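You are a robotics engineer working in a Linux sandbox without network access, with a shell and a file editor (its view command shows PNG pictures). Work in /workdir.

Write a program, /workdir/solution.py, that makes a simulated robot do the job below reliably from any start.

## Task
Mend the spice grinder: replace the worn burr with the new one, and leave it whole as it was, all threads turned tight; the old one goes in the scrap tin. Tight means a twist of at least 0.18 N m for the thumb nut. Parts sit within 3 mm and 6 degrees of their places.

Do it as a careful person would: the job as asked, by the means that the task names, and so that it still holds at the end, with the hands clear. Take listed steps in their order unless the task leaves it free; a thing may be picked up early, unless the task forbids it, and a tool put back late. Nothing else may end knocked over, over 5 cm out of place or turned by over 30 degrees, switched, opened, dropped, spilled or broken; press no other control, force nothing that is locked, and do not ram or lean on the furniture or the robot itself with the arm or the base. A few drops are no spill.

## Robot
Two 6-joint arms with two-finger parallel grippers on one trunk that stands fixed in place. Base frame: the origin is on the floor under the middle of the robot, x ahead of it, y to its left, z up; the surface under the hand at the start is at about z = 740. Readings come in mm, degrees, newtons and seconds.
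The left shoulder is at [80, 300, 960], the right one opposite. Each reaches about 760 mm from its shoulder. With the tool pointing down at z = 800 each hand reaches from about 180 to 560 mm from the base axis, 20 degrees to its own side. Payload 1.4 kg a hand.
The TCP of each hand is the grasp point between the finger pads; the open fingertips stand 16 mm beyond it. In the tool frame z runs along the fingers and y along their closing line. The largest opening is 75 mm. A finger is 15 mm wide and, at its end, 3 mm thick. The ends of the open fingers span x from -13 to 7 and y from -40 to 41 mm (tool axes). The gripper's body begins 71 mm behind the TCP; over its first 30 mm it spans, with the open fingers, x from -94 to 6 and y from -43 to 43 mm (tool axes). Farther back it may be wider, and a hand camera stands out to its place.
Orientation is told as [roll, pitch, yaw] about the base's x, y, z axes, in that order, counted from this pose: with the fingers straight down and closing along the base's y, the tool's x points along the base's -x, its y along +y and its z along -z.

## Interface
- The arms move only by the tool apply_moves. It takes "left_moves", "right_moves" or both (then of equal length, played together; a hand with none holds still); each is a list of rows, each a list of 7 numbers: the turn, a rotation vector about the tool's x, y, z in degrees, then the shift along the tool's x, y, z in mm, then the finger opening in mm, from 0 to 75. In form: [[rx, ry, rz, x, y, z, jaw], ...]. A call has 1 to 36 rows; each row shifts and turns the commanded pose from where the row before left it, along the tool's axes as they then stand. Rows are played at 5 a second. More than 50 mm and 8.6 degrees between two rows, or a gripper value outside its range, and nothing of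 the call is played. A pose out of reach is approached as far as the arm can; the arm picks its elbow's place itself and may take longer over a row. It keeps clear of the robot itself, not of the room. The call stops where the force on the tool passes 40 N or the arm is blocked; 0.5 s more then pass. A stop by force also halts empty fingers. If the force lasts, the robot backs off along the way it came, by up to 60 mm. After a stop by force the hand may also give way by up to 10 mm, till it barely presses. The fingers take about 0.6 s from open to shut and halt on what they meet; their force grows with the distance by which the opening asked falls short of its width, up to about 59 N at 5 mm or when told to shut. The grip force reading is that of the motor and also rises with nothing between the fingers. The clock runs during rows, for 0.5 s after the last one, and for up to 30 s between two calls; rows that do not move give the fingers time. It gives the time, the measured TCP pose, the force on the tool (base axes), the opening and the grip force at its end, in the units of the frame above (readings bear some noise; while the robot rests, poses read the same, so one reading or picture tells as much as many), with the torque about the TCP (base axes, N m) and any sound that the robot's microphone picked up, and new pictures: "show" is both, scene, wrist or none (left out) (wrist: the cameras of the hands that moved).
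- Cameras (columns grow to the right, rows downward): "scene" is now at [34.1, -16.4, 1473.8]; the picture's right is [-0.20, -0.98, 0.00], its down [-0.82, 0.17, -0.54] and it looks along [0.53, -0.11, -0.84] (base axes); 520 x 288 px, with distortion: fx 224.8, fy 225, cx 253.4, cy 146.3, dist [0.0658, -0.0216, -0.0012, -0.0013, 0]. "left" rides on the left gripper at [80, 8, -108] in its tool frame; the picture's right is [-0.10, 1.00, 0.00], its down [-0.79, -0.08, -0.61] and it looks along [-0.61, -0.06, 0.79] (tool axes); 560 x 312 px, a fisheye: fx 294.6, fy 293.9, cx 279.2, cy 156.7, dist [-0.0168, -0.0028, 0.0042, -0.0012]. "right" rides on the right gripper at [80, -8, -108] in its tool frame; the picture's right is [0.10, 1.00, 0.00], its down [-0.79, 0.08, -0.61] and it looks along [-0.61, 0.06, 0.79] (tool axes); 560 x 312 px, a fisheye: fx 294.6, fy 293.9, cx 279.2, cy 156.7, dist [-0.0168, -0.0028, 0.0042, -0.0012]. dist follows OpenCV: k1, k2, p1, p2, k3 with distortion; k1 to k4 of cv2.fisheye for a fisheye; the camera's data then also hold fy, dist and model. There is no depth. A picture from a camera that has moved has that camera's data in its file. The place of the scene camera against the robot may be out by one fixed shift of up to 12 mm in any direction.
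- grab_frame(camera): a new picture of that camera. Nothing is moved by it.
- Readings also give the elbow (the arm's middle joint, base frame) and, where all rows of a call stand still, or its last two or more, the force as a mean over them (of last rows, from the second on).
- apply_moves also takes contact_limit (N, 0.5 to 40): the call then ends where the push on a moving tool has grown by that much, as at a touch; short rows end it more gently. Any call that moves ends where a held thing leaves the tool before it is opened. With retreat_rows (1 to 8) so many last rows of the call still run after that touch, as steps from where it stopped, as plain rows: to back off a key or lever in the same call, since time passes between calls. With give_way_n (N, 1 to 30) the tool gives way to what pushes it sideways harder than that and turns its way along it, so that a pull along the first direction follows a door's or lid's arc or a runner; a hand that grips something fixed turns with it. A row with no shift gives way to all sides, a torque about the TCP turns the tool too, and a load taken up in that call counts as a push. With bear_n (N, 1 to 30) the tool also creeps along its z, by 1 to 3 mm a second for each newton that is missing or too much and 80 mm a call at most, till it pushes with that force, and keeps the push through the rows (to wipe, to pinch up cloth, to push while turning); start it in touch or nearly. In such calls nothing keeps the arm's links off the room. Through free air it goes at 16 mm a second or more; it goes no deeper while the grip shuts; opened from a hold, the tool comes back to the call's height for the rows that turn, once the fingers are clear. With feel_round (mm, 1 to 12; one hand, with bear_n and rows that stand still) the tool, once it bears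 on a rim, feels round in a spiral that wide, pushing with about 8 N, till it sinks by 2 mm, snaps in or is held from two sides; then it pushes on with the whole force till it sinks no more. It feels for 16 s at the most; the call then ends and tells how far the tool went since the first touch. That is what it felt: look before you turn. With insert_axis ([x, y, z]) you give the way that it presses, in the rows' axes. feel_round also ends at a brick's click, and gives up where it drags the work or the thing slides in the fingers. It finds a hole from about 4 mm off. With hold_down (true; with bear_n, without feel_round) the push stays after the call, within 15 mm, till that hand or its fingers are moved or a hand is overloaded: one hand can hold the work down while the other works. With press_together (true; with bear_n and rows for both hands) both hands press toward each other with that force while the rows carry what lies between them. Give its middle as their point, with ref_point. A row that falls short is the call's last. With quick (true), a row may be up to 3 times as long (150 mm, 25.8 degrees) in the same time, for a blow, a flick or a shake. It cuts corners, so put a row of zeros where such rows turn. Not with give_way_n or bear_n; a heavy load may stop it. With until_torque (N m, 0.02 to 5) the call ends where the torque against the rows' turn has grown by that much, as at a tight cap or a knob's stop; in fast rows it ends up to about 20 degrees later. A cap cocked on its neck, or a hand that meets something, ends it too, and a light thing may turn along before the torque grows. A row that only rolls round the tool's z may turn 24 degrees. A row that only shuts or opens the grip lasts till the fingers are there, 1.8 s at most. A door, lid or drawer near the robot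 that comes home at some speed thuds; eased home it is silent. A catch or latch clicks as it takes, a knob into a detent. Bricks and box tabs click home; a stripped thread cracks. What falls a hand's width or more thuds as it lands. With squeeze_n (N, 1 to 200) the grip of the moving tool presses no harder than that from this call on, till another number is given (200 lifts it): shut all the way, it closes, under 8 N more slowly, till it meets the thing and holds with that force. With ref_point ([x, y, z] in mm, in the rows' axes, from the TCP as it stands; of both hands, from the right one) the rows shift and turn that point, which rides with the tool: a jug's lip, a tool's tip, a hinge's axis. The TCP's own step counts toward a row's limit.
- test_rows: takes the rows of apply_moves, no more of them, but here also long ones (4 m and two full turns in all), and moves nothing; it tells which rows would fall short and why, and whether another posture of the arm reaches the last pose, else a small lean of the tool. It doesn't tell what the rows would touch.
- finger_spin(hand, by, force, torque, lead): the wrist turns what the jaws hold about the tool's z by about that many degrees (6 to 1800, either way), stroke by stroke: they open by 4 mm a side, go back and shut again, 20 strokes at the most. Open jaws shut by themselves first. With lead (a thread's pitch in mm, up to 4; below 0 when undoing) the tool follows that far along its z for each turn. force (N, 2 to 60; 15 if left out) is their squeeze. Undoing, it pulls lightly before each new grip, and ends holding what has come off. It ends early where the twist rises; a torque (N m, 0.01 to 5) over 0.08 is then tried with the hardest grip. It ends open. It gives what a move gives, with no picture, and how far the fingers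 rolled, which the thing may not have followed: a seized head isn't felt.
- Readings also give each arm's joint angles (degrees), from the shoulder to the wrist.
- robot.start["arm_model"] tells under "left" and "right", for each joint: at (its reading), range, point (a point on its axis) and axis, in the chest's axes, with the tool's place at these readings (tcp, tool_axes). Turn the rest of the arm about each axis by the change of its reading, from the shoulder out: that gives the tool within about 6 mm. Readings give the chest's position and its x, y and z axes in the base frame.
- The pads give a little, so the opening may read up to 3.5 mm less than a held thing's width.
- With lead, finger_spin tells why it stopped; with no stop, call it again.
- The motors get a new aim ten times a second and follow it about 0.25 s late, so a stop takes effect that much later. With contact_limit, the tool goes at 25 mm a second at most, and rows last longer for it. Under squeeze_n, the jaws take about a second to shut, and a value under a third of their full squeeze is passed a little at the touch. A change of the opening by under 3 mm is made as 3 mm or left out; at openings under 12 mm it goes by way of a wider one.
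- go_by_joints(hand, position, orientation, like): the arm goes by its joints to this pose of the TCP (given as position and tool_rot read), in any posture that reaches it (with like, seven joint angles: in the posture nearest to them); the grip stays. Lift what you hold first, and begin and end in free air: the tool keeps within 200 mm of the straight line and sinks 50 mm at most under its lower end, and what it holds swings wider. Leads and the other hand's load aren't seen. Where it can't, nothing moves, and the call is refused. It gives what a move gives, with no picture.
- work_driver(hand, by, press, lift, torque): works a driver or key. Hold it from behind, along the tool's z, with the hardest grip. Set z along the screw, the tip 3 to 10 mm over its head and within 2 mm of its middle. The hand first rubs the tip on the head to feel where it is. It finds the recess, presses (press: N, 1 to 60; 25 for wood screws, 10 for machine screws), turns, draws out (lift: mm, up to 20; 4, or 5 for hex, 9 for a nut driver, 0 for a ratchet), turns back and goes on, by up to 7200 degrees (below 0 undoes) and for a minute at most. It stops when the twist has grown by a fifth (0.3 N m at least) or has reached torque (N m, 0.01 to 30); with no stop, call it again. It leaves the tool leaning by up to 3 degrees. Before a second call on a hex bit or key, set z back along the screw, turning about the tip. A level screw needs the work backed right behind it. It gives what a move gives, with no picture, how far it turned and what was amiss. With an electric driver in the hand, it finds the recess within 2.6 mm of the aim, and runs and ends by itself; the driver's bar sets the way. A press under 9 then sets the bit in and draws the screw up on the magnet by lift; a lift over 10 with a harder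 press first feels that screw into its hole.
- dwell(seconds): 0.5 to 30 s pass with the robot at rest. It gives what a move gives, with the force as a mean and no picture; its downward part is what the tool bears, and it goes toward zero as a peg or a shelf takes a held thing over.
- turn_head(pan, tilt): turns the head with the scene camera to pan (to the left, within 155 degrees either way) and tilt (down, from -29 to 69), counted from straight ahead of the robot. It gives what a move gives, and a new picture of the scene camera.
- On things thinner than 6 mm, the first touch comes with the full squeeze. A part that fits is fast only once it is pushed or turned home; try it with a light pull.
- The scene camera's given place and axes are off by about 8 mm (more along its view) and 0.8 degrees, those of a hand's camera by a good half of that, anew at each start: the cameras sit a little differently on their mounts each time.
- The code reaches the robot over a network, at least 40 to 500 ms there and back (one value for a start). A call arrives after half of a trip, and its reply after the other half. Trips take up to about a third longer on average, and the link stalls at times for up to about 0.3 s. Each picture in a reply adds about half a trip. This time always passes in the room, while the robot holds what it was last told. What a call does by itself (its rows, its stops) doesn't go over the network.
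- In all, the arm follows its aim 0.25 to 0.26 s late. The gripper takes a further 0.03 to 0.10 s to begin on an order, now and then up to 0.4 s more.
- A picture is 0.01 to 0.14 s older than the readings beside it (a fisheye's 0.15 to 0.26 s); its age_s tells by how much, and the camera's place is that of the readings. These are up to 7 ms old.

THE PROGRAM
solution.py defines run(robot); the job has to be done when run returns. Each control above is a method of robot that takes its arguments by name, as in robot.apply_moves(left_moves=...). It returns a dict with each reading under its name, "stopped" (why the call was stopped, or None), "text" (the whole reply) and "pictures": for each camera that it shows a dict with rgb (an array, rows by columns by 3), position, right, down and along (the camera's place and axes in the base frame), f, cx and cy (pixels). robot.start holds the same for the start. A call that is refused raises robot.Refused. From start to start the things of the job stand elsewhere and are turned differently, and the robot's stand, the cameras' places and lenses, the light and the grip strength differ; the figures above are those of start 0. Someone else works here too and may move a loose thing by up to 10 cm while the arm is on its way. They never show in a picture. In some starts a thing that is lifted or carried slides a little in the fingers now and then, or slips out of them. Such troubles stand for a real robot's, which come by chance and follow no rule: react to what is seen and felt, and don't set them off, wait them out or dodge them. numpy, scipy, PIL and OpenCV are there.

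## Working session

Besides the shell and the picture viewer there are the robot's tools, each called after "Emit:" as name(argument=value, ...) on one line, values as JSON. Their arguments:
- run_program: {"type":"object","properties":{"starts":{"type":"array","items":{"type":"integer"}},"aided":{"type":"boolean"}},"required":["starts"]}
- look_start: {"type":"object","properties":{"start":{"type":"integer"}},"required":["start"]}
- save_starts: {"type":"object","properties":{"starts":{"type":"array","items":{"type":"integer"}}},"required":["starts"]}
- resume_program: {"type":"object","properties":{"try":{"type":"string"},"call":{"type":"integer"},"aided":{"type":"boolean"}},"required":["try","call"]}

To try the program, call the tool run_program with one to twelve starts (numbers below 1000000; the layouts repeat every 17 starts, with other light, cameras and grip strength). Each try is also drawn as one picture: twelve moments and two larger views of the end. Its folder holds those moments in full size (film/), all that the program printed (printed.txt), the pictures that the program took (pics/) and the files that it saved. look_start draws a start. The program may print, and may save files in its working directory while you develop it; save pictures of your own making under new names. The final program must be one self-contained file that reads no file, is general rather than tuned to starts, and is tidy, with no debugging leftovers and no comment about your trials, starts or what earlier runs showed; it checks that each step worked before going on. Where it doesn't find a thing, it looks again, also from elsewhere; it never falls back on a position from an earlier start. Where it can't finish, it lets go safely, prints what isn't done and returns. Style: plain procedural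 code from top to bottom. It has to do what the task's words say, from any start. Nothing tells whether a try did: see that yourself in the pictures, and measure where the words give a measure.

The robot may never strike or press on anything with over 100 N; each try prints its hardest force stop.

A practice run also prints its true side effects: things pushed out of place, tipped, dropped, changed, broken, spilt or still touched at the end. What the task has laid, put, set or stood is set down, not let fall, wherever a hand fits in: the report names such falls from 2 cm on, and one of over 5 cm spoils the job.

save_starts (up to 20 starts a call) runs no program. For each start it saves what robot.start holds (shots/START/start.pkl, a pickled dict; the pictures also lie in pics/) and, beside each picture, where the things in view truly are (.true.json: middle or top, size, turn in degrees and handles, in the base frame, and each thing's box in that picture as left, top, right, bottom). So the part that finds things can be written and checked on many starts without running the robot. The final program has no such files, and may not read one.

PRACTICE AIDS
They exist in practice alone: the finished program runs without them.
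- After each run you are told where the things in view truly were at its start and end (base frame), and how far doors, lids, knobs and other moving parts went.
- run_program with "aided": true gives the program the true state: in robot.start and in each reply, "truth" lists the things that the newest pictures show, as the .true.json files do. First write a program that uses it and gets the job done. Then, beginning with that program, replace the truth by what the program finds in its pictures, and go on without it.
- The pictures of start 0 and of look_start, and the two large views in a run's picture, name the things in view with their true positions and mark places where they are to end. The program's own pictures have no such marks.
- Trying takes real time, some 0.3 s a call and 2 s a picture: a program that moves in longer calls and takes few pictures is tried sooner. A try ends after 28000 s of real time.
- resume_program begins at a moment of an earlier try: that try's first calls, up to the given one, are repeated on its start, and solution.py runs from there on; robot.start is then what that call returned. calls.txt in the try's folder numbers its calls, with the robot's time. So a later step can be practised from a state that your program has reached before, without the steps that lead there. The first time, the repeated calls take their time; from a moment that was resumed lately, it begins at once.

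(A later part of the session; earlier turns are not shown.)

```bash
cd /workdir/dev; cat vis.py arm.py
```

```text
import numpy as np
import cv2
from types import SimpleNamespace
from scipy.spatial import ConvexHull
from scipy.spatial.transform import Rotation


def frame(p=(0, 0, 0), R=np.eye(3)):
    T = np.eye(4)
    T[:3, :3], T[:3, 3] = R, p
    return T


def turn(axis, degrees):
    return Rotation.from_euler(axis, degrees, degrees=True).as_matrix()


def apply(T, points):
    return np.asarray(points, float) @ T[:3, :3].T + T[:3, 3]


def unit(v):
    v = np.asarray(v, float)
    return v / np.maximum(np.linalg.norm(v, axis=-1, keepdims=True), 1e-9)


inv = np.linalg.inv


def camera_pose(pic):
    axes = np.column_stack([pic["right"], pic["down"], pic["along"]])
    return frame(pic["position"], Rotation.from_matrix(axes).as_matrix())


def project(pic, X):
    """Pixels of points given in the camera's frame."""
    k = pic["dist"]
    x, y, z = X[..., 0], X[..., 1], X[..., 2]
    if pic["model"] == "fisheye":
        rho = np.maximum(np.hypot(x, y), 1e-9)
        t = np.arctan2(rho, z)
        t2 = np.minimum(t * t, 2.0)
        s = t * (1 + t2 * (k[0] + t2 * (k[1] + t2 * (k[2] + t2 * k[3])))) / rho
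        u, v = x * s, y * s
    else:
        x, y = x / np.maximum(z, 1e-3), y / np.maximum(z, 1e-3)
        r2 = np.minimum(x * x + y * y, 2.5)
        s = 1 + r2 * (k[0] + r2 * (k[1] + r2 * k[4]))
        u = x * s + 2 * k[2] * x * y + k[3] * (r2 + 2 * x * x)
        v = y * s + 2 * k[3] * x * y + k[2] * (r2 + 2 * y * y)
    return np.stack([pic["cx"] + pic["f"] * u, pic["cy"] + pic["fy"] * v], -1)


def rays(pic, pixels):
    """Unit directions, in the camera's frame, through pixels."""
    K = np.array([[pic["f"], 0, pic["cx"]], [0, pic["fy"], pic["cy"]], [0, 0, 1]])
    uv = np.asarray(pixels, float).reshape(-1, 1, 2)
    undo = cv2.fisheye.undistortPoints if pic["model"] == "fisheye" else cv2.undistortPoints
    xy = undo(uv, K, np.asarray(pic["dist"], float)).reshape(-1, 2)
    return unit(np.column_stack([xy, np.ones(len(xy))]))


def solid(points, colour, creases=True):
    """A convex piece: its bounding planes, and its edges with the two faces that meet there."""
    hull = ConvexHull(points)
    planes = hull.equations
    edges = [(np.delete(hull.simplices[i], k), i, j)
             for i, row in enumerate(hull.neighbors) for k, j in enumerate(row)
             if i < j and planes[i, :3] @ planes[j, :3] < 0.99999]
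    ends = hull.points[np.array([e[0] for e in edges])]
    first, second = planes[[e[1] for e in edges], :3], planes[[e[2] for e in edges], :3]
    middle = (hull.min_bound + hull.max_bound) / 2
    return dict(a=ends[:, 0], b=ends[:, 1], n1=first, n2=second, colour=colour,
                faces=hull.points[hull.simplices],
                sharp=((first * second).sum(1) < 0.5) & creases,
                planes=np.unique(planes.round(5), axis=0), middle=middle,
                radius=np.linalg.norm(hull.points - middle, axis=1).max())


def lathe(profile, colour, at=(0, 0), creases=True, sides=40):
    t = np.arange(sides) * 2 * np.pi / sides
    points = [np.column_stack([at[0] + r * np.cos(t), at[1] + r * np.sin(t), np.full(sides, z)])
              for r, z in profile]
    return solid(np.vstack(points), colour, creases)


def block(low, high, colour, rounding=0.0, creases=True):
    points = []
    steps = np.radians([0, 30, 60, 90])
    octant = np.array([[np.cos(a) * np.cos(b), np.sin(a) * np.cos(b), np.sin(b)] for a in steps for b in steps])
    for side in np.ndindex(2, 2, 2):
        sign = 2 * np.array(side) - 1
        points.append(np.where(side, high, low) + sign * rounding * (octant - 1))
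    return solid(np.unique(np.vstack(points).round(4), axis=0), colour, creases)


def hidden(points, eye, solids):
    """Which points lie behind one of the solids as seen from the eye (all in the solids' frame)."""
    way = eye - points
    length = np.linalg.norm(way, axis=1)
    way = way / length[:, None]
    out = np.zeros(len(points), bool)
    for s in solids:
        near = np.flatnonzero(np.linalg.norm(np.cross(s["middle"] - points, way), axis=1) < s["radius"])
        normals, offsets = s["planes"][:, :3], s["planes"][:, 3] + 0.15
        slope = way[near] @ normals.T
        slope[np.abs(slope) < 1e-9] = 1e-9
        t = -(points[near] @ normals.T + offsets) / slope
        enter = np.maximum(np.where(slope < 0, t, -1e9).max(1), 0)
        leave = np.minimum(np.where(slope > 0, t, 1e9).min(1), length[near])
        out[near] |= enter < leave
    return out


def outline(solids, eye, spacing=0.012):
    """Points along the edges that can show from the eye: place, direction, outward normal, colour."""
    found = []
    for index, s in enumerate(solids):
        if s["colour"] is None:
            continue
        front1, front2 = (((eye - s["a"]) * s[n]).sum(1) > 0 for n in ("n1", "n2"))
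        rim = front1 != front2
        use = np.flatnonzero(rim | (front1 & front2 & s["sharp"]))
        a, d = s["a"][use], s["b"][use] - s["a"][use]
        angle = np.linalg.norm(np.cross(unit(a - eye), unit(a + d - eye)), axis=1)
        total = np.concatenate([[0], np.cumsum(angle)])
        marks = np.arange(spacing / 2, total[-1], spacing)
        k = np.searchsorted(total, marks) - 1
        place = a[k] + d[k] * ((marks - total[k]) / angle[k])[:, None]
        found.append(np.column_stack([place, unit(d[k]), unit(s["n1"] + s["n2"])[use][k],
                                      np.where(rim[use][k], s["colour"], 0), np.full(len(k), index)]))
    return np.vstack(found)


def sample(image, uv):
    shape = uv.shape[:-1]
    flat = uv.reshape(shape[0], -1, 2).astype(np.float32)
    return cv2.remap(image, flat[..., 0], flat[..., 1], cv2.INTER_CUBIC,
                     borderMode=cv2.BORDER_REPLICATE).reshape(*shape, -1)


GREEN, BRASS, STEEL, WHITE, DARK, RED, PALE, WOOD, BORE, OTHER = range(1, 11)
TONES = np.array([[0.33, 0.33, 0.33], [1.0, -1.0, 0.0], [0.5, 0.5, -1.0]], np.float32)


def tones(pic, blur):
    """The picture as brightness and two colour differences, smoothed."""
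    if ("tones", blur) not in pic:
        planes = cv2.GaussianBlur(pic["rgb"].astype(np.float32), (0, 0), blur)
        pic["tones", blur] = planes @ TONES.T
    return pic["tones", blur]


def moved(T, step, pivot):
    """T after a shift (mm) and a turn (degrees) about the pivot, both in the outer frame's axes."""
    R = Rotation.from_rotvec(step[3:], degrees=True).as_matrix()
    return frame(pivot + step[:3] - R @ pivot, R) @ T


def visible(solids, T, view, spacing=0.012):
    """The outline of the solids at T that the view can see."""
    pic, C, others = view
    eye = apply(inv(T), C[:3, 3])
    marks = outline(solids, eye, spacing)
    X = apply(inv(C) @ T, marks[:, :3])
    uv = project(pic, X)
    height, width = pic["rgb"].shape[:2]
    marks = marks[(X[:, 2] > 5) & (uv > 3).all(1) & (uv < [width - 4, height - 4]).all(1)]
    marks = marks[~hidden(marks[:, :3], eye, solids)]
    for other, place in others:
        marks = marks[~hidden(apply(inv(place) @ T, marks[:, :3]), apply(inv(place), C[:3, 3]), other)]
    way = unit(marks[:, :3] - eye)
    aside = unit(np.cross(way, marks[:, 3:6]))
    aside *= np.sign((aside * marks[:, 6:9]).sum(1))[:, None]
    beyond = eye + 3 * (marks[:, :3] + 0.8 * aside - eye)
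    for colour in np.unique(marks[marks[:, 9] > 0, 9]):
        alike = np.flatnonzero(marks[:, 9] == colour)
        marks[alike[hidden(beyond[alike], eye, [s for s in solids if s["colour"] == colour])], 9] = 0
    return marks


def in_picture(marks, T, view):
    """Pixels of outline points, with their tangents and outward normals there."""
    pic, C = view[:2]
    M = inv(C) @ T
    uv = project(pic, apply(M, marks[:, :3]))
    along = unit(project(pic, apply(M, marks[:, :3] + 0.2 * marks[:, 3:6])) - uv)
    normal = along[:, ::-1] * [1, -1]
    outward = project(pic, apply(M, marks[:, :3] + 0.2 * marks[:, 6:9])) - uv
    return uv, along, normal * np.where((normal * outward).sum(1) < 0, -1, 1)[:, None]


def edge_strength(inner, outer):
    """How much a step from the inner to the outer colour looks like an edge."""
    level = 0.5 * (inner[..., 0] + outer[..., 0]) + 30
    step = np.linalg.norm(outer - inner, axis=-1) / level
    return step ** 2 / (step ** 2 + 0.12 ** 2)


def edges_near(pic, uv, along, normal, reach):
    """Along each normal: the offsets of the edges within reach, and how well each fits."""
    s = np.arange(-reach - 2, reach + 2.01, 0.5)
    line = uv[:, None] + s[None, :, None] * normal[:, None]
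    image = tones(pic, 0.6)
    profile = sum(sample(image, line + k * along[:, None]) for k in (-1.5, 0, 1.5)) / 3
    slope = np.linalg.norm(profile[:, 5:-1] - profile[:, 1:-5], axis=2)
    before, here, after = slope[:, :-2], slope[:, 1:-1], slope[:, 2:]
    peak = (here > before) & (here >= after)
    shift = 0.25 * (before - after) / np.minimum(before - 2 * here + after, -1e-6)
    strength = edge_strength(profile[:, 1:-7], profile[:, 7:-1]) * peak
    return s[4:-4] + np.clip(shift, -0.3, 0.3), strength


def refine(solids, T0, spread, views, pivot=None, start=None, widths=(3, 2, 1.3, 0.8, 0.6)):
    """Fits the pose of the solids to the edges in the views, starting from a belief about it.

    spread is the covariance of that belief (mm and degrees about the pivot).
    Returns the pose, the share of the outline that lies on edges, and the covariance of the pose."""
    pivot = T0[:3, 3] if pivot is None else pivot
    x = np.zeros(6) if start is None else np.array(start, float)
    belief = inv(spread)
    info, share = belief, 0.0
    for width in widths:
        T = moved(T0, x, pivot)
        seen = []
        for view in views:
            marks = visible(solids, T, view)
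            if len(marks):
                uv, along, normal = in_picture(marks, T, view)
                seen.append((view, marks, uv, normal, *edges_near(view[0], uv, along, normal, 2.5 * width + 1)))
        if not seen:
            return T, 0.0, spread
        for _ in range(4):
            poses = [moved(T0, x + d, pivot) for d in np.vstack([np.zeros(6), 0.01 * np.eye(6)])]
            info, pull, hits, count = belief.copy(), -belief @ x, 0.0, 0
            for view, marks, uv, normal, offset, strength in seen:
                d = [((project(view[0], apply(inv(view[1]) @ P, marks[:, :3])) - uv) * normal).sum(1) for P in poses]
                J = (np.array(d[1:]) - d[0]).T / 0.01
                miss = offset - d[0][:, None]
                like = strength * np.exp(-0.5 * (miss / width) ** 2)
                total = like.sum(1)
                weight = total / (total + 0.15) * np.where(marks[:, 9] > 0, 1, 0.3) / (2 * width) ** 2
                info += J.T @ (J * weight[:, None])
                pull += J.T @ (weight * (like * miss).sum(1) / (total + 1e-9))
                hits, count = hits + like.max(1)[marks[:, 9] > 0].sum(), count + (marks[:, 9] > 0).sum()
            x += np.linalg.solve(info, pull)
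            share = hits / max(count, 1)
    return moved(T0, x, pivot), share, inv(info)


def search(solids, T0, spread, views, pivot=None, tries=4000, keep=4):
    """Like refine, for a vague belief: tries many poses and refines the best few."""
    pivot = T0[:3, 3] if pivot is None else pivot
    root = np.linalg.cholesky(spread)
    random = np.random.default_rng(0)
    seen = [(view, visible(solids, T0, view, 0.03)) for view in views]
    seen = [(view, marks[marks[:, 9] > 0]) for view, marks in seen if (marks[:, 9] > 0).any()]
    if not seen:
        return T0, 0.0, spread

    def scores(z, blur):
        x = z @ root.T
        R = Rotation.from_rotvec(x[:, 3:], degrees=True).as_matrix()
        total, count = 0, 0
        for view, marks in seen:
            pic, C = view[:2]
            points = (apply(T0, marks[:, :3]) - pivot) @ R.transpose(0, 2, 1) + (pivot + x[:, :3])[:, None]
            uv = project(pic, apply(inv(C), points))
            gap = 1.2 * blur * in_picture(marks, T0, view)[2]
            image = tones(pic, blur)
            total = total + edge_strength(sample(image, uv - gap), sample(image, uv + gap)).sum(1)
            count += len(marks)
        return total / count - 0.002 * (z * z).sum(1)

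    z = 1.2 * random.standard_normal((tries, 6))
    for blur, jitter in ((3.0, 0.3), (2.0, 0.15), (1.4, 0.07)):
        z = z[np.argsort(-scores(z, blur))[:tries // 100]]
        z = np.vstack([z, np.repeat(z, 40, axis=0) + jitter * random.standard_normal((40 * len(z), 6))])
    z = z[np.argsort(-scores(z, 1.0))]
    picked = [z[0]]
    for candidate in z[1:400]:
        if len(picked) < keep and min(np.linalg.norm(candidate - p) for p in picked) > 0.8:
            picked.append(candidate)
    fits = [refine(solids, T0, spread, views, pivot, root @ p) for p in picked]
    return max(fits, key=lambda fit: fit[1])


def doubt(shift, tilt):
    return np.diag(np.concatenate([np.broadcast_to(shift, 3), np.broadcast_to(tilt, 3)]).astype(float) ** 2)
from vis import *
import dbg
from dbg import log

DOWN = np.diag([-1.0, 1.0, -1.0])
JOINT_RANGE = np.array([[-148, 173], [-88, 118], [29, 175], [-88, 88], [2, 178], [-118, 118]], float)
WRIST = np.array([-44.0, 0.0, -166.3])
UPPER_ARM, FOREARM = np.array([0.0, 0.0, 264.0]), np.array([245.0, 0.0, 60.0])


class Trouble(Exception):
    """A step did not work. Its arguments say why, and which things have to be looked for anew."""


def shoulder(hand):
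    side = 1 if hand == "right" else -1
    return side, np.array([60.0, -300.0 * side, 960.0])


def forward(hand, q):
    """The tool's pose at these joint angles."""
    side, base = shoulder(hand)
    tilt = turn("y", q[1] + q[2] + q[3] - 180)
    wrist = tilt @ turn("x", -side * (q[4] - 90)) @ turn("z", -side * q[5])
    p = [20, 0, 0] + turn("y", q[1]) @ UPPER_ARM + turn("y", q[1] + q[2] - 90) @ FOREARM
    p += tilt @ [0, 0, -74] + wrist @ WRIST
    swing = turn("z", side * q[0])
    return frame(base + swing @ p, swing @ wrist @ DOWN)


def backward(hand, T):
    """The joint angles for a pose of the tool, or None if it is out of reach."""
    side, base = shoulder(hand)
    wrist = apply(T, WRIST) - base
    swing = np.degrees(np.arctan2(wrist[1], wrist[0]))
    tilt, lean, roll = Rotation.from_matrix(turn("z", -swing) @ T[:3, :3] @ DOWN).as_euler("YXZ", degrees=True)
    x, _, z = turn("z", -swing) @ wrist + turn("y", tilt) @ [0, 0, 74] - [20, 0, 0]
    upper, fore = np.linalg.norm(UPPER_ARM), np.linalg.norm(FOREARM)
    cosine = (x * x + z * z - upper ** 2 - fore ** 2) / (2 * upper * fore)
    if abs(cosine) > 1:
        return None
    bend = np.arccos(cosine)
    lift = np.degrees(np.arctan2(x, z) - np.arctan2(fore * np.sin(bend), upper + fore * cosine))
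    elbow = np.degrees(bend + np.arctan2(FOREARM[2], FOREARM[0]))
    return np.array([side * swing, lift, elbow, tilt + 180 - lift - elbow, 90 - side * lean, -side * roll])


def read_pose(reply, hand):
    R = Rotation.from_euler("xyz", reply[hand + "_tool_rot"], degrees=True).as_matrix()
    return frame(reply[hand + "_position"], R @ DOWN)


def new_arm(robot, hand):
    """What is known about the arm: its aim and readings, their errors, and what it holds."""
    aim = read_pose(robot.start, hand)
    return SimpleNamespace(robot=robot, hand=hand, reply=robot.start, aim=aim, q=backward(hand, aim),
                           jaw=75.0, width=robot.start[hand + "_grip_width"], held=None, grip=None, span=None,
                           side=np.ones(6), bias=np.zeros(6), empty_bias=None, offset=np.zeros(6), shift=np.zeros(3),
                           eye=inv(aim) @ camera_pose(robot.start["pictures"][hand]))


def tool_pose(arm, q=None):
    """Where the tool truly is at these readings."""
    return frame(arm.shift) @ forward(arm.hand, (arm.q if q is None else q) + arm.offset)


def readings_for(arm, T):
    q = backward(arm.hand, frame(-arm.shift) @ T)
    return None if q is None else q - arm.offset


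def reachable(arm, T, margin=5):
    """Whether the joints stay that many degrees inside their range, and the camera clear of the robot's body."""
    q, eye = readings_for(arm, T), (T @ arm.eye)[:3, 3]
    if q is None or (eye[0] < 192 + 2 * margin and eye[2] < 940) or np.hypot(*(eye - shoulder(arm.hand)[1])[:2]) < 105:
        return False
    return min((q - JOINT_RANGE[:, 0]).min(), (JOINT_RANGE[:, 1] - q).min()) > margin


def gap(A, B):
    """The shift and the turn, in the outer frame's axes, that lead from B to A."""
    turned = Rotation.from_matrix(A[:3, :3] @ B[:3, :3].T).as_rotvec(degrees=True)
    return np.concatenate([A[:3, 3] - B[:3, 3], turned])


def line(A, B, step, turn_step=6.5):
    """Poses along the straight way from A to B, without A."""
    way = gap(B, A)
    count = int(max(np.linalg.norm(way[:3]) / step, np.linalg.norm(way[3:]) / turn_step)) + 1
    return [moved(A, way * k / count, A[:3, 3]) for k in range(1, count + 1)]


def friction(q):
    """By how many degrees each joint trails its aim when it turns."""
    return np.array([0.33, max(0.35, 0.65 + 0.95 * np.sin(np.radians(q[1]))), 0.87, 0.72, 0.65, 0.66])


def play(arm, aims, rest=0, **options):
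    """Sends the tool's aim through these poses, one a row, and takes the readings."""
    poses = [arm.aim]
    for aim in aims:
        poses += line(poses[-1], aim, 48, 8.4)
    poses += poses[-1:] * rest
    for first in range(1, len(poses), 36):
        batch = poses[first - 1:first + 36]
        steps = [gap(inv(A) @ B, np.eye(4)).round(6) for A, B in zip(batch, batch[1:])]
        rows = [[*map(float, step[3:]), *map(float, step[:3]), float(arm.jaw)] for step in steps]
        arm.reply = arm.robot.apply_moves(**{arm.hand + "_moves": rows}, **options)
        arm.aim, arm.q = batch[-1], backward(arm.hand, read_pose(arm.reply, arm.hand))
        arm.width = arm.reply[arm.hand + "_grip_width"]
        dbg.trace(arm, rows, first + 36 >= len(poses), backward(arm.hand, arm.aim))
        if arm.reply["stopped"] or "out of reach" in arm.reply["text"]:
            log("STOPPED", arm.reply["stopped"], arm.reply["text"][-400:].replace("\n", " | "))
            arm.aim = read_pose(arm.reply, arm.hand)
            raise Trouble("the arm was stopped (%s)" % arm.reply["stopped"])


def force(arm):
    return np.array(arm.reply.get(arm.hand + "_mean force") or arm.reply[arm.hand + "_contact_force"])


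def follow(arm, poses, rest=3, free=True):
    """Leads the tool through true poses, aiming each joint ahead by what its friction holds back.

    After a move through free air, what the joints still lag teaches the sag under the present load."""
    here, before = arm.q.copy(), arm.q
    lead = backward(arm.hand, arm.aim) - here
    run, aims = np.zeros(6), []
    for T in poses:
        if not reachable(arm, T, -2):
            raise Trouble("a place is out of the arm's reach")
        step = readings_for(arm, T) - here
        step[np.abs(step) < 0.06] = 0
        here += step
        arm.side = np.where(step == 0, arm.side, np.sign(step))
        run = np.where(step * run < 0, step, run + step)
        lead = np.where(step == 0, lead, arm.bias + arm.side * friction(here))
        aims.append(forward(arm.hand, here + lead))
    play(arm, aims, rest)
    if free and force(arm)[2] < 5:
        late = np.clip(here - arm.q, -1.5, 1.5)
        sure = (run != 0) & ((np.abs(run) > 1) & (np.abs(arm.q - before) > 0.1) | (late * run < 0))
        arm.bias += sure * (late - np.clip(0.5 * late, -0.15, 0.15))


def move(arm, T, step=5, **options):
    follow(arm, line(tool_pose(arm), T, step), **options)


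def settle(arm, T, tolerance, point=(0, 0, 0)):
    """Brings a point of the tool to where it lies at T, creeping with the elbow and the wrist, in free air."""
    if np.linalg.norm(gap(T, tool_pose(arm))[:3]) > 4:
        move(arm, T)
    weight, slack = np.array([1, 1, 0.5]), np.zeros(6)
    for _ in range(6):
        here, before = apply(tool_pose(arm), point), arm.q
        miss = weight * (apply(T, point) - here)
        if np.linalg.norm(miss) < tolerance:
            break
        J = np.array([weight * (apply(tool_pose(arm, arm.q + d), point) - here) for d in 0.1 * np.eye(6)]).T / 0.1
        options = []
        for joints in ([3], [4], [2], [3, 4], [2, 4], [2, 3], [2, 3, 4]):
            step = np.zeros(6)
            step[joints] = np.linalg.solve(J[:, joints].T @ J[:, joints] + 0.5 * np.eye(len(joints)), J[:, joints].T @ miss)
            options.append((np.linalg.norm(J @ step - miss) + 0.15 * len(joints) + 0.2 * (step * arm.side < 0).sum(), step))
        step = min(options, key=lambda option: option[0])[1]
        way = np.sign(step)
        slack = np.where(way == -arm.side, 1.35 * friction(arm.q), slack)
        arm.side = np.where(way == 0, arm.side, way)
        play(arm, [forward(arm.hand, backward(arm.hand, arm.aim) + 0.9 * step + way * slack)], 2)
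        slack = np.where((way != 0) & (way * (arm.q - before) < 0.3 * np.abs(step)), 0.12, 0)
    log("  settle", _, apply(tool_pose(arm), point) - apply(T, point))
```

```bash
cd /workdir/dev; cat parts.py way.py
```

```text
from arm import *

TABLE = 740.0
SEAT = {"worn burr": 72.0, "new burr": 72.0, "ring": 72.0, "hopper": 78.0, "crank": 152.0, "nut": 166.0}
SHAFT_TOP = 176.0
PAD = np.array([1.0, 0.0, 11.0])


def finger(side, slider):
    tip = [(7.1, 0, 16), (7.1, 2.8, 16), (-5.5, 0, 16.3), (-5.5, 2, 16.3)]
    middle = [(7.1, 0, -9.7), (7.1, 7, -9.7), (-24.1, 0, -9.7), (-24.1, 2, -9.7)]
    root = [(7.1, 0, -51.4), (7.1, 23.9, -51.4), (-51, 0, -51.4), (-51, 2, -51.4)]
    mount = [(x, y, z) for x in (7.2, -60) for y in (0, 25) for z in (-51, -72)]
    pieces = [(tip + middle, DARK), (middle + root, DARK), (mount, None)]
    if slider:
        pieces.append(([(x, y, z) for x in (7, -20) for y in (-34.7, 20.6) for z in (-62.6, -75)], DARK))
    return [solid(np.array(points) * [1, side, 1], colour, False) for points, colour in pieces]


FINGERS = {1: finger(1, False), -1: finger(-1, True)}
PALM = [block((-94, -45, -130), (6, 45, -71.5), None), block((-62, -45, -72), (-22, 45, -61), None)]
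WRIST_AND_CAMERA = [block((-90, -45, -260), (2, 45, -130), None), block((62, -30, -150), (108, 14, -112), None)]


def shifted(piece, by):
    planes = piece["planes"].copy()
    planes[:, 3] -= planes[:, :3] @ by
    return dict(piece, planes=planes, **{key: piece[key] + by for key in ("a", "b", "middle", "faces")})


def gripper(width):
    return PALM + [shifted(piece, np.array([0, side * width / 2, 0])) for side in FINGERS for piece in FINGERS[side]]


def hole(radius, z):
    """The mouth of a bore in the top of a part at that height, or in its underside at zero."""
    return lathe([(radius, z - 0.2), (radius, z + 0.05)] if z else [(radius, -0.05), (radius, 0.2)], BORE, creases=False)


def burr(colour):
    return [lathe([(16.6, 0), (16.6, 10), (9.4, 23.7)], colour, creases=False), hole(5.9, 23.7), hole(5.9, 0)]


SQUARE = [(a * half, b * half, z) for half, z in ((3.9, 151.7), (3.9, 163), (2.75, 165.5)) for a in (-1, 1) for b in (-1, 1)]
BASE = [block((-62, -62, 2.4), (62, 62, 14.4), GREEN, 4),
        block((-49.6, -49.6, 13.4), (49.6, 49.6, 64.4), OTHER, creases=False),
        block((-55.3, -55.3, 63.4), (55.3, 55.3, 72), GREEN, 4.1),
        lathe([(26.9, 72), (26.9, 77.5)], GREEN, creases=False),
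        block((-8, -75, 15), (8, -50, 45), None),
        lathe([(5.45, 72), (5.45, 151.7)], STEEL, creases=False, sides=24),
        solid(np.array(SQUARE), STEEL, False),
        lathe([(2.7, 164.5), (2.7, SHAFT_TOP)], STEEL, creases=False, sides=24)]
BASE += [lathe([(3.8, 72), (3.5, 73)], BRASS, (x, y), False, 16) for x in (-42.5, 42.5) for y in (-42.5, 42.5)]
SHAPE = {
    "nut": [lathe([(7.6, 0), (7.6, 6)], BRASS, creases=False), lathe([(12.8, 5), (12.8, 17)], BRASS),
            hole(3.3, 17), hole(3.3, 0)],
    "crank": [block((-10.8, -10.8, 0), (10.8, 10.8, 14.1), GREEN),
              block((5, -5.9, 0.2), (75.8, 5.9, 5.8), GREEN, 1.5),
              lathe([(6, 5.8), (10.8, 22), (11.5, 27), (11.2, 32), (9.5, 34.8), (6.5, 36)], None, (68.5, 0), False, 24)],
    "hopper": [lathe([(26.85, -0.5), (26.85, 25.8)], BRASS, creases=False),
               lathe([(26.85, 25.8), (45, 55.9)], BRASS),
               lathe([(9.6, 42), (9.6, 74.1)], BRASS), hole(41.7, 55.9)],
    "ring": [lathe([(22.8, 0), (22.8, 28.5)], OTHER, creases=False),
             lathe([(22.8, 28.5), (21.7, 29.8)], STEEL, creases=False), hole(18.1, 29.8), hole(18.1, 0),
             lathe([(13, 21), (13, 22)], None)],
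    "worn burr": burr(DARK),
    "new burr": burr(WHITE),
    "tin": [block((-53, -43, 0), (53, 43, 4), RED)]
           + [block((x - 1.2, -43, 0), (x + 1.2, 43, 28), RED) for x in (-53.8, 53.8)]
           + [block((-53, y - 1.2, 0), (53, y + 1.2, 28), RED) for y in (-43.8, 43.8)],
    "board": [block((-50, -55, 0), (50, 55, 10), PALE)]}

FLOOR = {"board": 10.0, "tin": 4.0}
# The tilts at which a round part can lie on a table, and the same for the crank as turns about its x and y.
RESTS = {"nut": (0, 90, 180), "ring": (0, 90), "hopper": (0, 72, 153), "crank": (0, 90, 180),
         "worn burr": (0, 118, 90, 180, 28), "new burr": (0, 118, 90, 180, 28)}
CRANK_RESTS = ((0, 0), (90, 0), (-90, 0), (180, -15))


def raised(T, by):
    return frame([0, 0, by]) @ T


def seated(name):
    return [shifted(piece, np.array([0, 0, SEAT[name]])) for piece in SHAPE[name]]


def corners(solids):
    return np.unique(np.vstack([s["faces"].reshape(-1, 3) for s in solids]), axis=0)


def skin(solids, spacing=12):
    """Points spread over the faces of the solids, with all their corners."""
    count = int(100 / spacing)
    shares = np.array([(i, j, count - i - j) for i in range(count + 1) for j in range(count + 1 - i)]) / count
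    points = (shares @ np.vstack([s["faces"] for s in solids])).reshape(-1, 3)
    return np.vstack([corners(solids), points[np.unique((points / spacing).round(), axis=0, return_index=True)[1]]])


def clearance(points, things):
    """About how far the points stay from the things, each a list of solids with its pose."""
    least = 100.0
    for solids, T in things:
        local = apply(inv(T), points)
        for s in solids:
            near = local[np.linalg.norm(local - s["middle"], axis=1) < s["radius"] + least]
            if len(near):
                least = min(least, (near @ s["planes"][:, :3].T + s["planes"][:, 3]).max(1).min())
    return least
from find import *
from functools import lru_cache


def tool_at(p, pitch, yaw):
    """The tool's pose with the closing line level and the fingers leaning ahead by pitch."""
    return frame(p, turn("z", yaw) @ turn("y", -pitch) @ DOWN)


def wrapped(angle):
    return (angle + 180) % 360 - 180


def heading(v):
    return np.degrees(np.arctan2(v[1], v[0]))


def bearing(arm, p):
    return heading(p - shoulder(arm.hand)[1])


def distance(arm, p):
    return apart(p, shoulder(arm.hand)[1])


def apart(p, q):
    return np.linalg.norm((p - q)[:2])


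def polar(arm, radius, angle, z):
    base = shoulder(arm.hand)[1]
    return np.array([base[0], base[1], z]) + turn("z", angle) @ [radius, 0, 0]


def yaw_of(T):
    return heading(T[:3, 1]) - 90


def tilt_of(T):
    return np.degrees(np.arccos(np.clip(T[2, 2], -1, 1)))


def upright(T):
    return frame(T[:3, 3], turn("z", yaw_of(T)))


def facing(arm, p, pitch, side, back, height):
    """A pose of the tool that far before and above a point, turned by side from the arm's bearing to it."""
    yaw = bearing(arm, p) + side
    return tool_at(p + turn("z", yaw) @ [-back, 0, height], pitch, yaw)


def grinder_shape(bench, without=()):
    return BASE + [piece for name in bench.fitted if name not in without for piece in seated(name)]


def things(bench, without=()):
    """All that is known to stand on the table, as solids with their poses."""
    loose = [(SHAPE[name], T) for name, T in bench.places.items() if name not in without]
    return loose + ([] if bench.grinder is None or "grinder" in without else [(grinder_shape(bench, without), bench.grinder)])


@lru_cache
def hand_skin(width):
    return np.vstack([skin(gripper(width) + WRIST_AND_CAMERA), skin([s for s in gripper(width) if s["colour"]], 5)])


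@lru_cache
def part_skin(name):
    return skin(SHAPE[name], 8)


def hand_points(arm):
    """Points on the hand and on what it holds, in the tool's frame."""
    points = hand_skin(round(max(arm.jaw, arm.width)))
    return np.vstack([points, apply(arm.grip, part_skin(arm.held))]) if arm.held else points


def room(points, T, others):
    """How far the points of the hand at this pose stay from the table and from the other things."""
    placed = apply(T, points)
    return min(placed[:, 2].min() - TABLE, clearance(placed, others))


def is_free(arm, bench, poses, margin, spare=3):
    """Whether the hand can take all these poses with that much room round it, and so many degrees to spare."""
    points, others = hand_points(arm), things(bench)
    return all(reachable(arm, T, spare) for T in poses) and all(room(points, T, others) > margin for T in poses)


def by_joints(arm, A, B):
    """Poses from A to B on the way along which all joints turn evenly."""
    a, b = readings_for(arm, A), readings_for(arm, B)
    count = int((np.abs(b - a) / [4, 4, 5, 6, 6, 7]).max()) + 1
    return [tool_pose(arm, a + (b - a) * k / count) for k in range(1, count + 1)]


def way_out(arm, T, level, radius):
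    """Poses from T up to that level, as far as the arm reaches, and then back to that distance from its base.

    Fingers that point down or back lean ahead on the way where the wrist needs it."""
    way = [T]
    while True:
        T = way[-1]
        ahead, aside, _ = turn("z", bearing(arm, T[:3, 3])).T
        up, back = raised(T, 20), frame(-20 * ahead) @ T
        leaning = moved(T, np.array([0, 0, 12, *(-7 * aside)]), T[:3, 3])
        if T[2, 3] < level and reachable(arm, up, 4):
            way.append(up)
        elif T[2, 3] < level and T[:3, 2] @ ahead < 0.2 and reachable(arm, leaning, 4):
            way.append(leaning)
        elif (distance(arm, T[:3, 3]) > radius or not reachable(arm, T, 3)) and reachable(arm, back, 4):
            way.append(back)
        else:
            return way


def travel(arm, bench, goal):
    """Goes to a pose by the lowest way that stays clear of the things on the table."""
    if not reachable(arm, goal, 0):
        raise Trouble("a place is out of the arm's reach")
    start = tool_pose(arm)
    far = abs(bearing(arm, goal[:3, 3]) - bearing(arm, start[:3, 3])) > 12
    points, others = hand_points(arm), things(bench)
    for margin, spare in ((20, 3), (10, 3), (5, -2)):
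        for level in np.arange(min(start[2, 3], goal[2, 3]), 1080, 20):
            out, back = (way_out(arm, T, level, 490 if far else 800) for T in (start, goal))
            aloft = [tool_at(polar(arm, 330, bearing(arm, T[:3, 3]), level), 25, bearing(arm, T[:3, 3])) for T in (start, goal)]
            for via in ([], aloft) if level > 1000 else ([],):
                stops = [out[-1]] + via + [back[-1]]
                across = [T for A, B in zip(stops, stops[1:]) for T in by_joints(arm, A, B)]
                if is_free(arm, bench, across, margin, spare) and all(room(points, T, others) > 2 for T in out[2:] + back[2:]):
                    log("  travel", margin, int(level), len(via), goal[:3, 3], len(out), len(across), len(back))
                    return follow(arm, out[1:] + across + back[::-1][1:], 5)
    raise Trouble("there is no clear way for the hand")
```

```bash
cd /workdir/dev; cat hand.py
```

```text
from see import *
from itertools import product

SQUEEZE = 35
PITCHES = np.array([-40, -32, -24, -16, -8, 0, 10, 20, 30, 38, 46])
# How far the fingers lean against a part's axis on the shaft, so that the shaft's tip stays clear of the palm.
LEAN = {"nut": 30, "crank": 30, "hopper": 30, "ring": 45, "worn burr": 45, "new burr": 45}
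# Where a part can be gripped, the best first: a point in its own frame, and its width there.
BURR_HOLDS = [((0, 0, 11.5), 32), ((0, 0, 14.3), 32), ((0, 0, 7), 32)]
HOLDS = {"nut": [((0, 0, 10.6), 25), ((0, 0, 13), 25), ((0, 0, 8), 25)],
         "crank": [((0, 0, 14.4), 21.6), ((0, 0, 16), 21.6), ((0, 0, 4), 21.6), ((68.5, 0, 27), 22.5)],
         "hopper": [((0, 0, 62), 19), ((0, 0, 14), 53.7)],
         "ring": [((0, 0, 18), 45)], "worn burr": BURR_HOLDS, "new burr": BURR_HOLDS}
# A round part on its side can also be gripped by its ends: its length, and how high over its axis.
END_HOLDS = {"nut": (17, 3), "ring": (29.8, 19), "worn burr": (23.7, 3), "new burr": (23.7, 3)}


def pad_at(p, pitch, yaw):
    """The tool's pose that has the middle of its pads at a point."""
    return tool_at(p, pitch, yaw) @ frame(-PAD)


def lean_of(grip):
    return np.degrees(np.arctan2(-grip[0, 2], -grip[2, 2]))


def suits(name, lean):
    """Whether a part that is held at this lean can go on the shaft."""
    return -6 < wrapped(lean - LEAN[name]) < 12


def holds(arm):
    return abs(arm.width - arm.span) < 3.5


def close_on(arm, name, place, width, squeeze=SQUEEZE):
    grip = inv(tool_pose(arm)) @ place
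    arm.jaw, arm.span, arm.empty_bias = 0, width, arm.bias.copy()
    play(arm, [], 1, squeeze_n=squeeze)
    if not holds(arm):
        raise Trouble("the fingers missed the %s" % name, name)
    if abs(grip[1, 3]) < 6:
        grip[1, 3] = 0
    arm.held, arm.grip = name, grip


def let_go(arm, spare=14):
    """Opens the fingers by that much, or by less where their backs meet something that they would drag along."""
    arm.jaw, arm.held, arm.bias = min(75, arm.span + spare), None, arm.empty_bias
    play(arm, [], 2)
    if arm.width < arm.jaw - 2:
        log("  fingers blocked", arm.width, arm.jaw)
        arm.jaw = max(arm.width - 4, arm.span + 4)
        play(arm, [], 2)


def check_held(arm):
    """Makes sure that the part is still in the fingers, and sees how it lies there."""
    if not holds(arm):
        raise Trouble("the %s has left the fingers" % arm.held)
    view = look(arm)
    see_grip(arm, view)
    return view


def forget(bench, name):
    """Marks a thing as one that has to be looked for."""
    for thing in ["board", name] if name == "new burr" else [name]:
        bench.places.pop(thing, None)
        bench.fitted = [part for part in bench.fitted if part != thing]
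        bench.lost = [other for other in bench.lost if other != thing] + [thing]


def lift_height(bench, place):
    """How far a part has to go straight up to be clear of what it stands on or in."""
    x, y, z = place[:3, 3] - bench.grinder[:3, 3]
    return max(35, SHAFT_TOP + 12 - z) if np.hypot(x, y) < 25 else 35


def back_off(arm, bench):
    """Gets the hand up into free air after a mishap, with the part if it still holds one that is loose."""
    play(arm, [], 3)
    if arm.held and not holds(arm):
        forget(bench, arm.held)
    if arm.jaw == 0 and (arm.held is None or arm.held in bench.lost + bench.fitted):
        let_go(arm, 22)
    lift = lift_height(bench, tool_pose(arm) @ arm.grip) if arm.held else 35
    follow(arm, way_out(arm, tool_pose(arm), min(tool_pose(arm)[2, 3] + lift, 1010), 800)[1:], free=False)
    if arm.held and "grinder" in bench.lost:
        set_down(arm, bench)


def hand_fits(arm, tool, opening, others, heights, margin):
    """Whether the hand can take this pose and those heights above it. The fingers may come nearer to things than the margin."""
    points, poses = hand_skin(opening), [raised(tool, z) for z in heights]
    fingers, body = points[points[:, 2] > -45], points[points[:, 2] <= -45]
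    return (all(reachable(arm, T, 4) for T in poses)
            and all(room(fingers, T, others) > 0.5 and room(body, T, others) > margin for T in poses))


def grip_stances(arm, bench, name, place):
    """The ways in which the hand can face a part that lies so: their cost, pitch, yaw and the holds that they allow."""
    toward, on_shaft, stances = bearing(arm, place[:3, 3]), lift_height(bench, place) > 35, []
    for yaw in heading(place[:3, 0]) + np.arange(0, 360, 90) if name == "crank" else toward + np.arange(-110, 111, 5):
        ahead, skew, up = turn("z", -yaw) @ place[:3, 2]
        cost, tilt = 0.15 * abs(wrapped(yaw - toward)), np.degrees(np.arctan2(ahead, up))
        across, usable = np.sin(np.radians(heading(place[:3, 0]) - yaw)), abs(skew) < 0.14
        if name == "crank":
            cost, usable = cost + 30 * (across * crank_side(arm, bench) < 0.5), (abs(across) < 0.5) == (tilt_of(place) > 135)
        if usable:
            best = wrapped(LEAN[name] - tilt) + np.array([0, 5, 10, -4])
            for pitch in np.unique(np.clip(best if on_shaft else [*best, *PITCHES], PITCHES[0], PITCHES[-1])):
                misfit = abs(wrapped(pitch + tilt - LEAN[name])) + 20 * (not suits(name, pitch + tilt))
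                stances.append((cost + 100 * abs(skew) + misfit, pitch, yaw, HOLDS[name]))
        elif name in END_HOLDS and abs(ahead) < 0.14 and abs(skew) > 0.85:
            length, over = END_HOLDS[name]
            stances += [(cost + 250 + abs(pitch - 20), pitch, yaw, [([0, 0, length / 2] + over * place[2, :3], length)]) for pitch in PITCHES]
    return stances


def choose_grip(arm, bench, name, place):
    """The handiest way to grip a part that lies so: its pose in the tool's frame, its width and the opening to come with.

    Gives None where the hand has no room."""
    lift, others = lift_height(bench, place), things(bench, [name])
    if lift == 35 and clearance(apply(raised(place, 20), part_skin(name)), others) < -4:
        return None
    spares = (12,) if name in bench.fitted and "burr" in name else (22, 12)
    options = [(cost + 4 * rank + 3 * (spare < 22) - margin, pitch, yaw, hold, spare, margin)
               for cost, pitch, yaw, allowed in grip_stances(arm, bench, name, place) for rank, hold in enumerate(allowed)
               for spare in spares for margin in ((5,) if lift > 35 else (5, 16))]
    for cost, pitch, yaw, (point, width), spare, margin in sorted(options, key=lambda option: option[:3]):
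        tool, opening = pad_at(apply(place, point), pitch, yaw), min(75, round(width + spare))
        if (hand_fits(arm, tool, opening, others, (0, 14, 28, lift), margin)
                and all(clearance(apply(raised(tool, z), hand_skin(opening)), [(SHAPE[name], place)]) > -3 for z in (0, 14))):
            log("  choose", name, "cost %.0f pitch %.0f side %.0f" % (cost, pitch, wrapped(yaw - bearing(arm, place[:3, 3]))), np.round(point), spare, margin, "lean %.0f" % lean_of(inv(tool) @ place))
            return inv(tool) @ place, width, opening
    return None


def crank_side(arm, bench):
    """1 where the crank belongs to the left as the arm faces the grinder, -1 where to the right."""
    return np.sign(wrapped(yaw_of(bench.grinder) - bearing(arm, bench.grinder[:3, 3])))


def pose_of(bench, name):
    if name in bench.fitted:
        return seat_pose(bench.grinder, name)
    return upright(bench.places[name]) if tilt_of(bench.places[name]) < 7 else bench.places[name]


def see_place(arm, bench, name, least):
    if name in bench.fitted:
        return seat_pose(see_grinder(arm, bench, look(arm)), name)
    see_part(bench, name, look(arm), least)
    return pose_of(bench, name)


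def in_tin(bench, name):
    return name in bench.places and (np.abs(apply(inv(bench.places["tin"]), middle(name, bench.places[name]))) < [46, 36, 45]).all()


def make_room(arm, bench, name):
    """Sets aside the loose part that is most in the way of this one."""
    place = pose_of(bench, name)
    near = {other: apart(T[:3, 3], place[:3, 3]) for other, T in bench.places.items() if other in SEAT and other != name}
    for other in sorted(near, key=near.get):
        without = SimpleNamespace(grinder=bench.grinder, fitted=bench.fitted, places=dict(bench.places))
        del without.places[other]
        if choose_grip(arm, without, name, place) and choose_grip(arm, bench, other, pose_of(bench, other)):
            take(arm, bench, other)
            set_down(arm, bench, name)
            raise Trouble("the %s had to be set aside" % other, name)
    raise Trouble("the %s lies out of reach" % name, name)


def take(arm, bench, name):
    """Grips a part, wherever it is, and lifts it clear."""
    place = pose_of(bench, name)
    grip, width, arm.jaw = choose_grip(arm, bench, name, place) or make_room(arm, bench, name)
    travel(arm, bench, raised(place @ inv(grip), 28))
    for height, least in ((8, 0.5 if name == "crank" else 0.36), (0, 0.3)):
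        place = see_place(arm, bench, name, least)
        move(arm, raised(place @ inv(grip), height))
    settle(arm, place @ inv(grip), 0.8)
    close_on(arm, name, place if name in bench.fitted else see_place(arm, bench, name, 0.25), width)
    dbg.state(arm, "gripped")
    bench.places.pop(name, None)
    bench.fitted = [part for part in bench.fitted if part != name]
    lift = lift_height(bench, place)
    for height in [*np.linspace(0, lift, int(lift / 36) + 2)[1:], lift]:
        move(arm, raised(place @ inv(grip), height), 6, rest=2)
        log("  lift", gap(tool_pose(arm), raised(place @ inv(grip), height)))
        if gap(tool_pose(arm) @ arm.grip, place)[2] < height - 20:
            move(arm, place @ inv(grip), 6, free=False)
            raise Trouble("the %s does not come up" % name, name)
    check_held(arm)


def parking_spots(arm, bench, shunned):
    """Places on the table with their costs, the best well back from its edge and far from the shunned part."""
    spots, rightmost = [], bearing(arm, bench.places.get("board", bench.grinder)[:3, 3]) - 5
    for angle in np.arange(max(rightmost, -40), 58, 3):
        for radius in range(300, 510, 20):
            p = polar(arm, radius, angle, TABLE)
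            away = p - bench.grinder[:3, 3]
            if p[0] > 330 and away[0] < 50 and np.linalg.norm(away) > 125:
                near = max(170 - apart(p, bench.places[shunned][:3, 3]), 0) if shunned in bench.places else 0
                spots.append((4 * (away[1] < 0) + 0.3 * near + 0.1 * max(400 - p[0], 0) - 0.05 * radius, p))
    return spots


def parking_stances(arm, bench):
    """Orientations of the tool, against the arm's bearing, with their costs and whether the held part stands at them.

    A crank that lay upside down is held across its arm, and is rolled over onto its side."""
    lean, rolls, stances = lean_of(arm.grip) if abs(arm.grip[1, 2]) < 0.5 else 20, (0,), []
    if arm.held == "crank" and abs(arm.grip[1, 0]) < 0.5:
        lean, rolls = wrapped(lean + 180), (-50, 50)
    pitches = np.unique(np.clip([lean, lean - 8, lean + 8, *PITCHES], PITCHES[0], PITCHES[-1]))
    for side, pitch, roll in product((0, 30, -30, 60, -60, 85, -85, 108, -108), pitches, rolls):
        T = frame(R=turn("z", side) @ turn("x", roll)) @ tool_at((0, 0, 0), pitch, 0)
        stands = tilt_of(T @ arm.grip) < 25
        turned = wrapped(heading((T @ arm.grip)[:3, 0]) - 90 * crank_side(arm, bench)) * (arm.held == "crank")
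        stances.append((4 * abs(lean - pitch) + 0.2 * abs(side) + abs(turned) * (1 if stands else 0.1), T, stands))
    return stances


def in_the_way(arm, bench, points):
    """Whether something with these points would stand where the hand needs room at the tin or the new burr."""
    for name in ({"new burr"} if in_tin(bench, "worn burr") else {"tin", "new burr"}) & set(bench.places):
        p = bench.places[name][:3, 3]
        ahead, aside, _ = ((points - p) @ turn("z", bearing(arm, p))).T
        if ((ahead > -220) & (ahead < 70) & (np.abs(aside) < 55)).any():
            return True
    return False


def next_grip(arm, bench, tool, stands):
    """The tool's pose that will get a better grip of the held part once it has been let go at this pose."""
    place, pad = tool @ arm.grip, [*apply(tool, PAD)[:2], TABLE + 14]
    if not stands:
        toward = bearing(arm, place[:3, 3])
        return pad_at(pad, -26, toward + wrapped(2 * (heading(place[:3, 2]) - toward)) / 2)
    if arm.held == "crank":
        return pad_at(apply(place, HOLDS["crank"][0][0]), LEAN["crank"], heading(place[:3, 0]) - 90 * crank_side(arm, bench))
    return tool


def parking(arm, bench, shunned):
    """The tool's pose that puts the held part on a clear place of the table, as upright as the grip allows."""
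    own, others = apply(arm.grip, part_skin(arm.held)), things(bench)
    hand, best, chosen = hand_skin(min(75, round(arm.span + 22))), np.inf, None

    def margin(points, T):
        if not all(reachable(arm, raised(T, z), 7) for z in (0, 40)):
            return 0
        return min(45, *(clearance(apply(raised(T, z), points), others) for z in (0, 60)))

    options = product(parking_stances(arm, bench), parking_spots(arm, bench, shunned))
    for (cost, T, stands), (more, p) in sorted(options, key=lambda option: option[0][0] + option[1][0]):
        if cost + more > best:
            break
        tool = frame(p - [0, 0, apply(T, np.vstack([own, hand]))[:, 2].min()], turn("z", bearing(arm, p))) @ T
        now = 0 if in_the_way(arm, bench, apply(tool, own)) else margin(np.vstack([own, hand]), tool)
        cost += more + 0.6 * (45 - now)
        if now > 10 and cost < best:
            cost += 300 * (margin(hand, next_grip(arm, bench, tool, stands)) <= 10)
            if cost < best:
                best, chosen = cost, tool
    if chosen is None:
        raise Trouble("there is no room on the table for the %s" % arm.held)
    log("  parking", chosen[:3, 3], "cost %.0f tilt %.0f side %.0f" % (best, tilt_of(chosen @ arm.grip), wrapped(yaw_of(chosen) - bearing(arm, chosen[:3, 3]))), "margin %.0f" % margin(np.vstack([own, hand]), chosen))
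    return chosen


def lowered(arm, tool, level):
    """The pose at the height where the lowest point of the hand and its load is at that level."""
    return raised(tool, level - apply(tool, hand_points(arm))[:, 2].min())


def release(arm, bench, tool, spare):
    """Lowers the held part to this pose of the tool, lets go and draws the hand up. Gives the part's pose."""
    move(arm, raised(tool, 9))
    settle(arm, raised(tool, 9), 2)
    move(arm, raised(tool, -2), 2.5, free=False)
    dbg.state(arm, "down")
    name, place = arm.held, tool_pose(arm) @ arm.grip
    bench.places[name] = upright(place) if tilt_of(place) < 15 else place
    let_go(arm, spare)
    move(arm, frame(30 * unit([0, 0, 1] - tool[2, 1] * tool[:3, 1])) @ tool, 8)
    return place


def set_down(arm, bench, shunned="new burr"):
    """Puts the held part on the table. One that may topple there is looked for anew."""
    name, tool = arm.held, parking(arm, bench, shunned)
    travel(arm, bench, raised(tool, 25))
    check_held(arm)
    if tilt_of(release(arm, bench, lowered(arm, tool, TABLE), 20)) < 15:
        see_part(bench, name, look(arm), 0.36)
    else:
        forget(bench, name)
```

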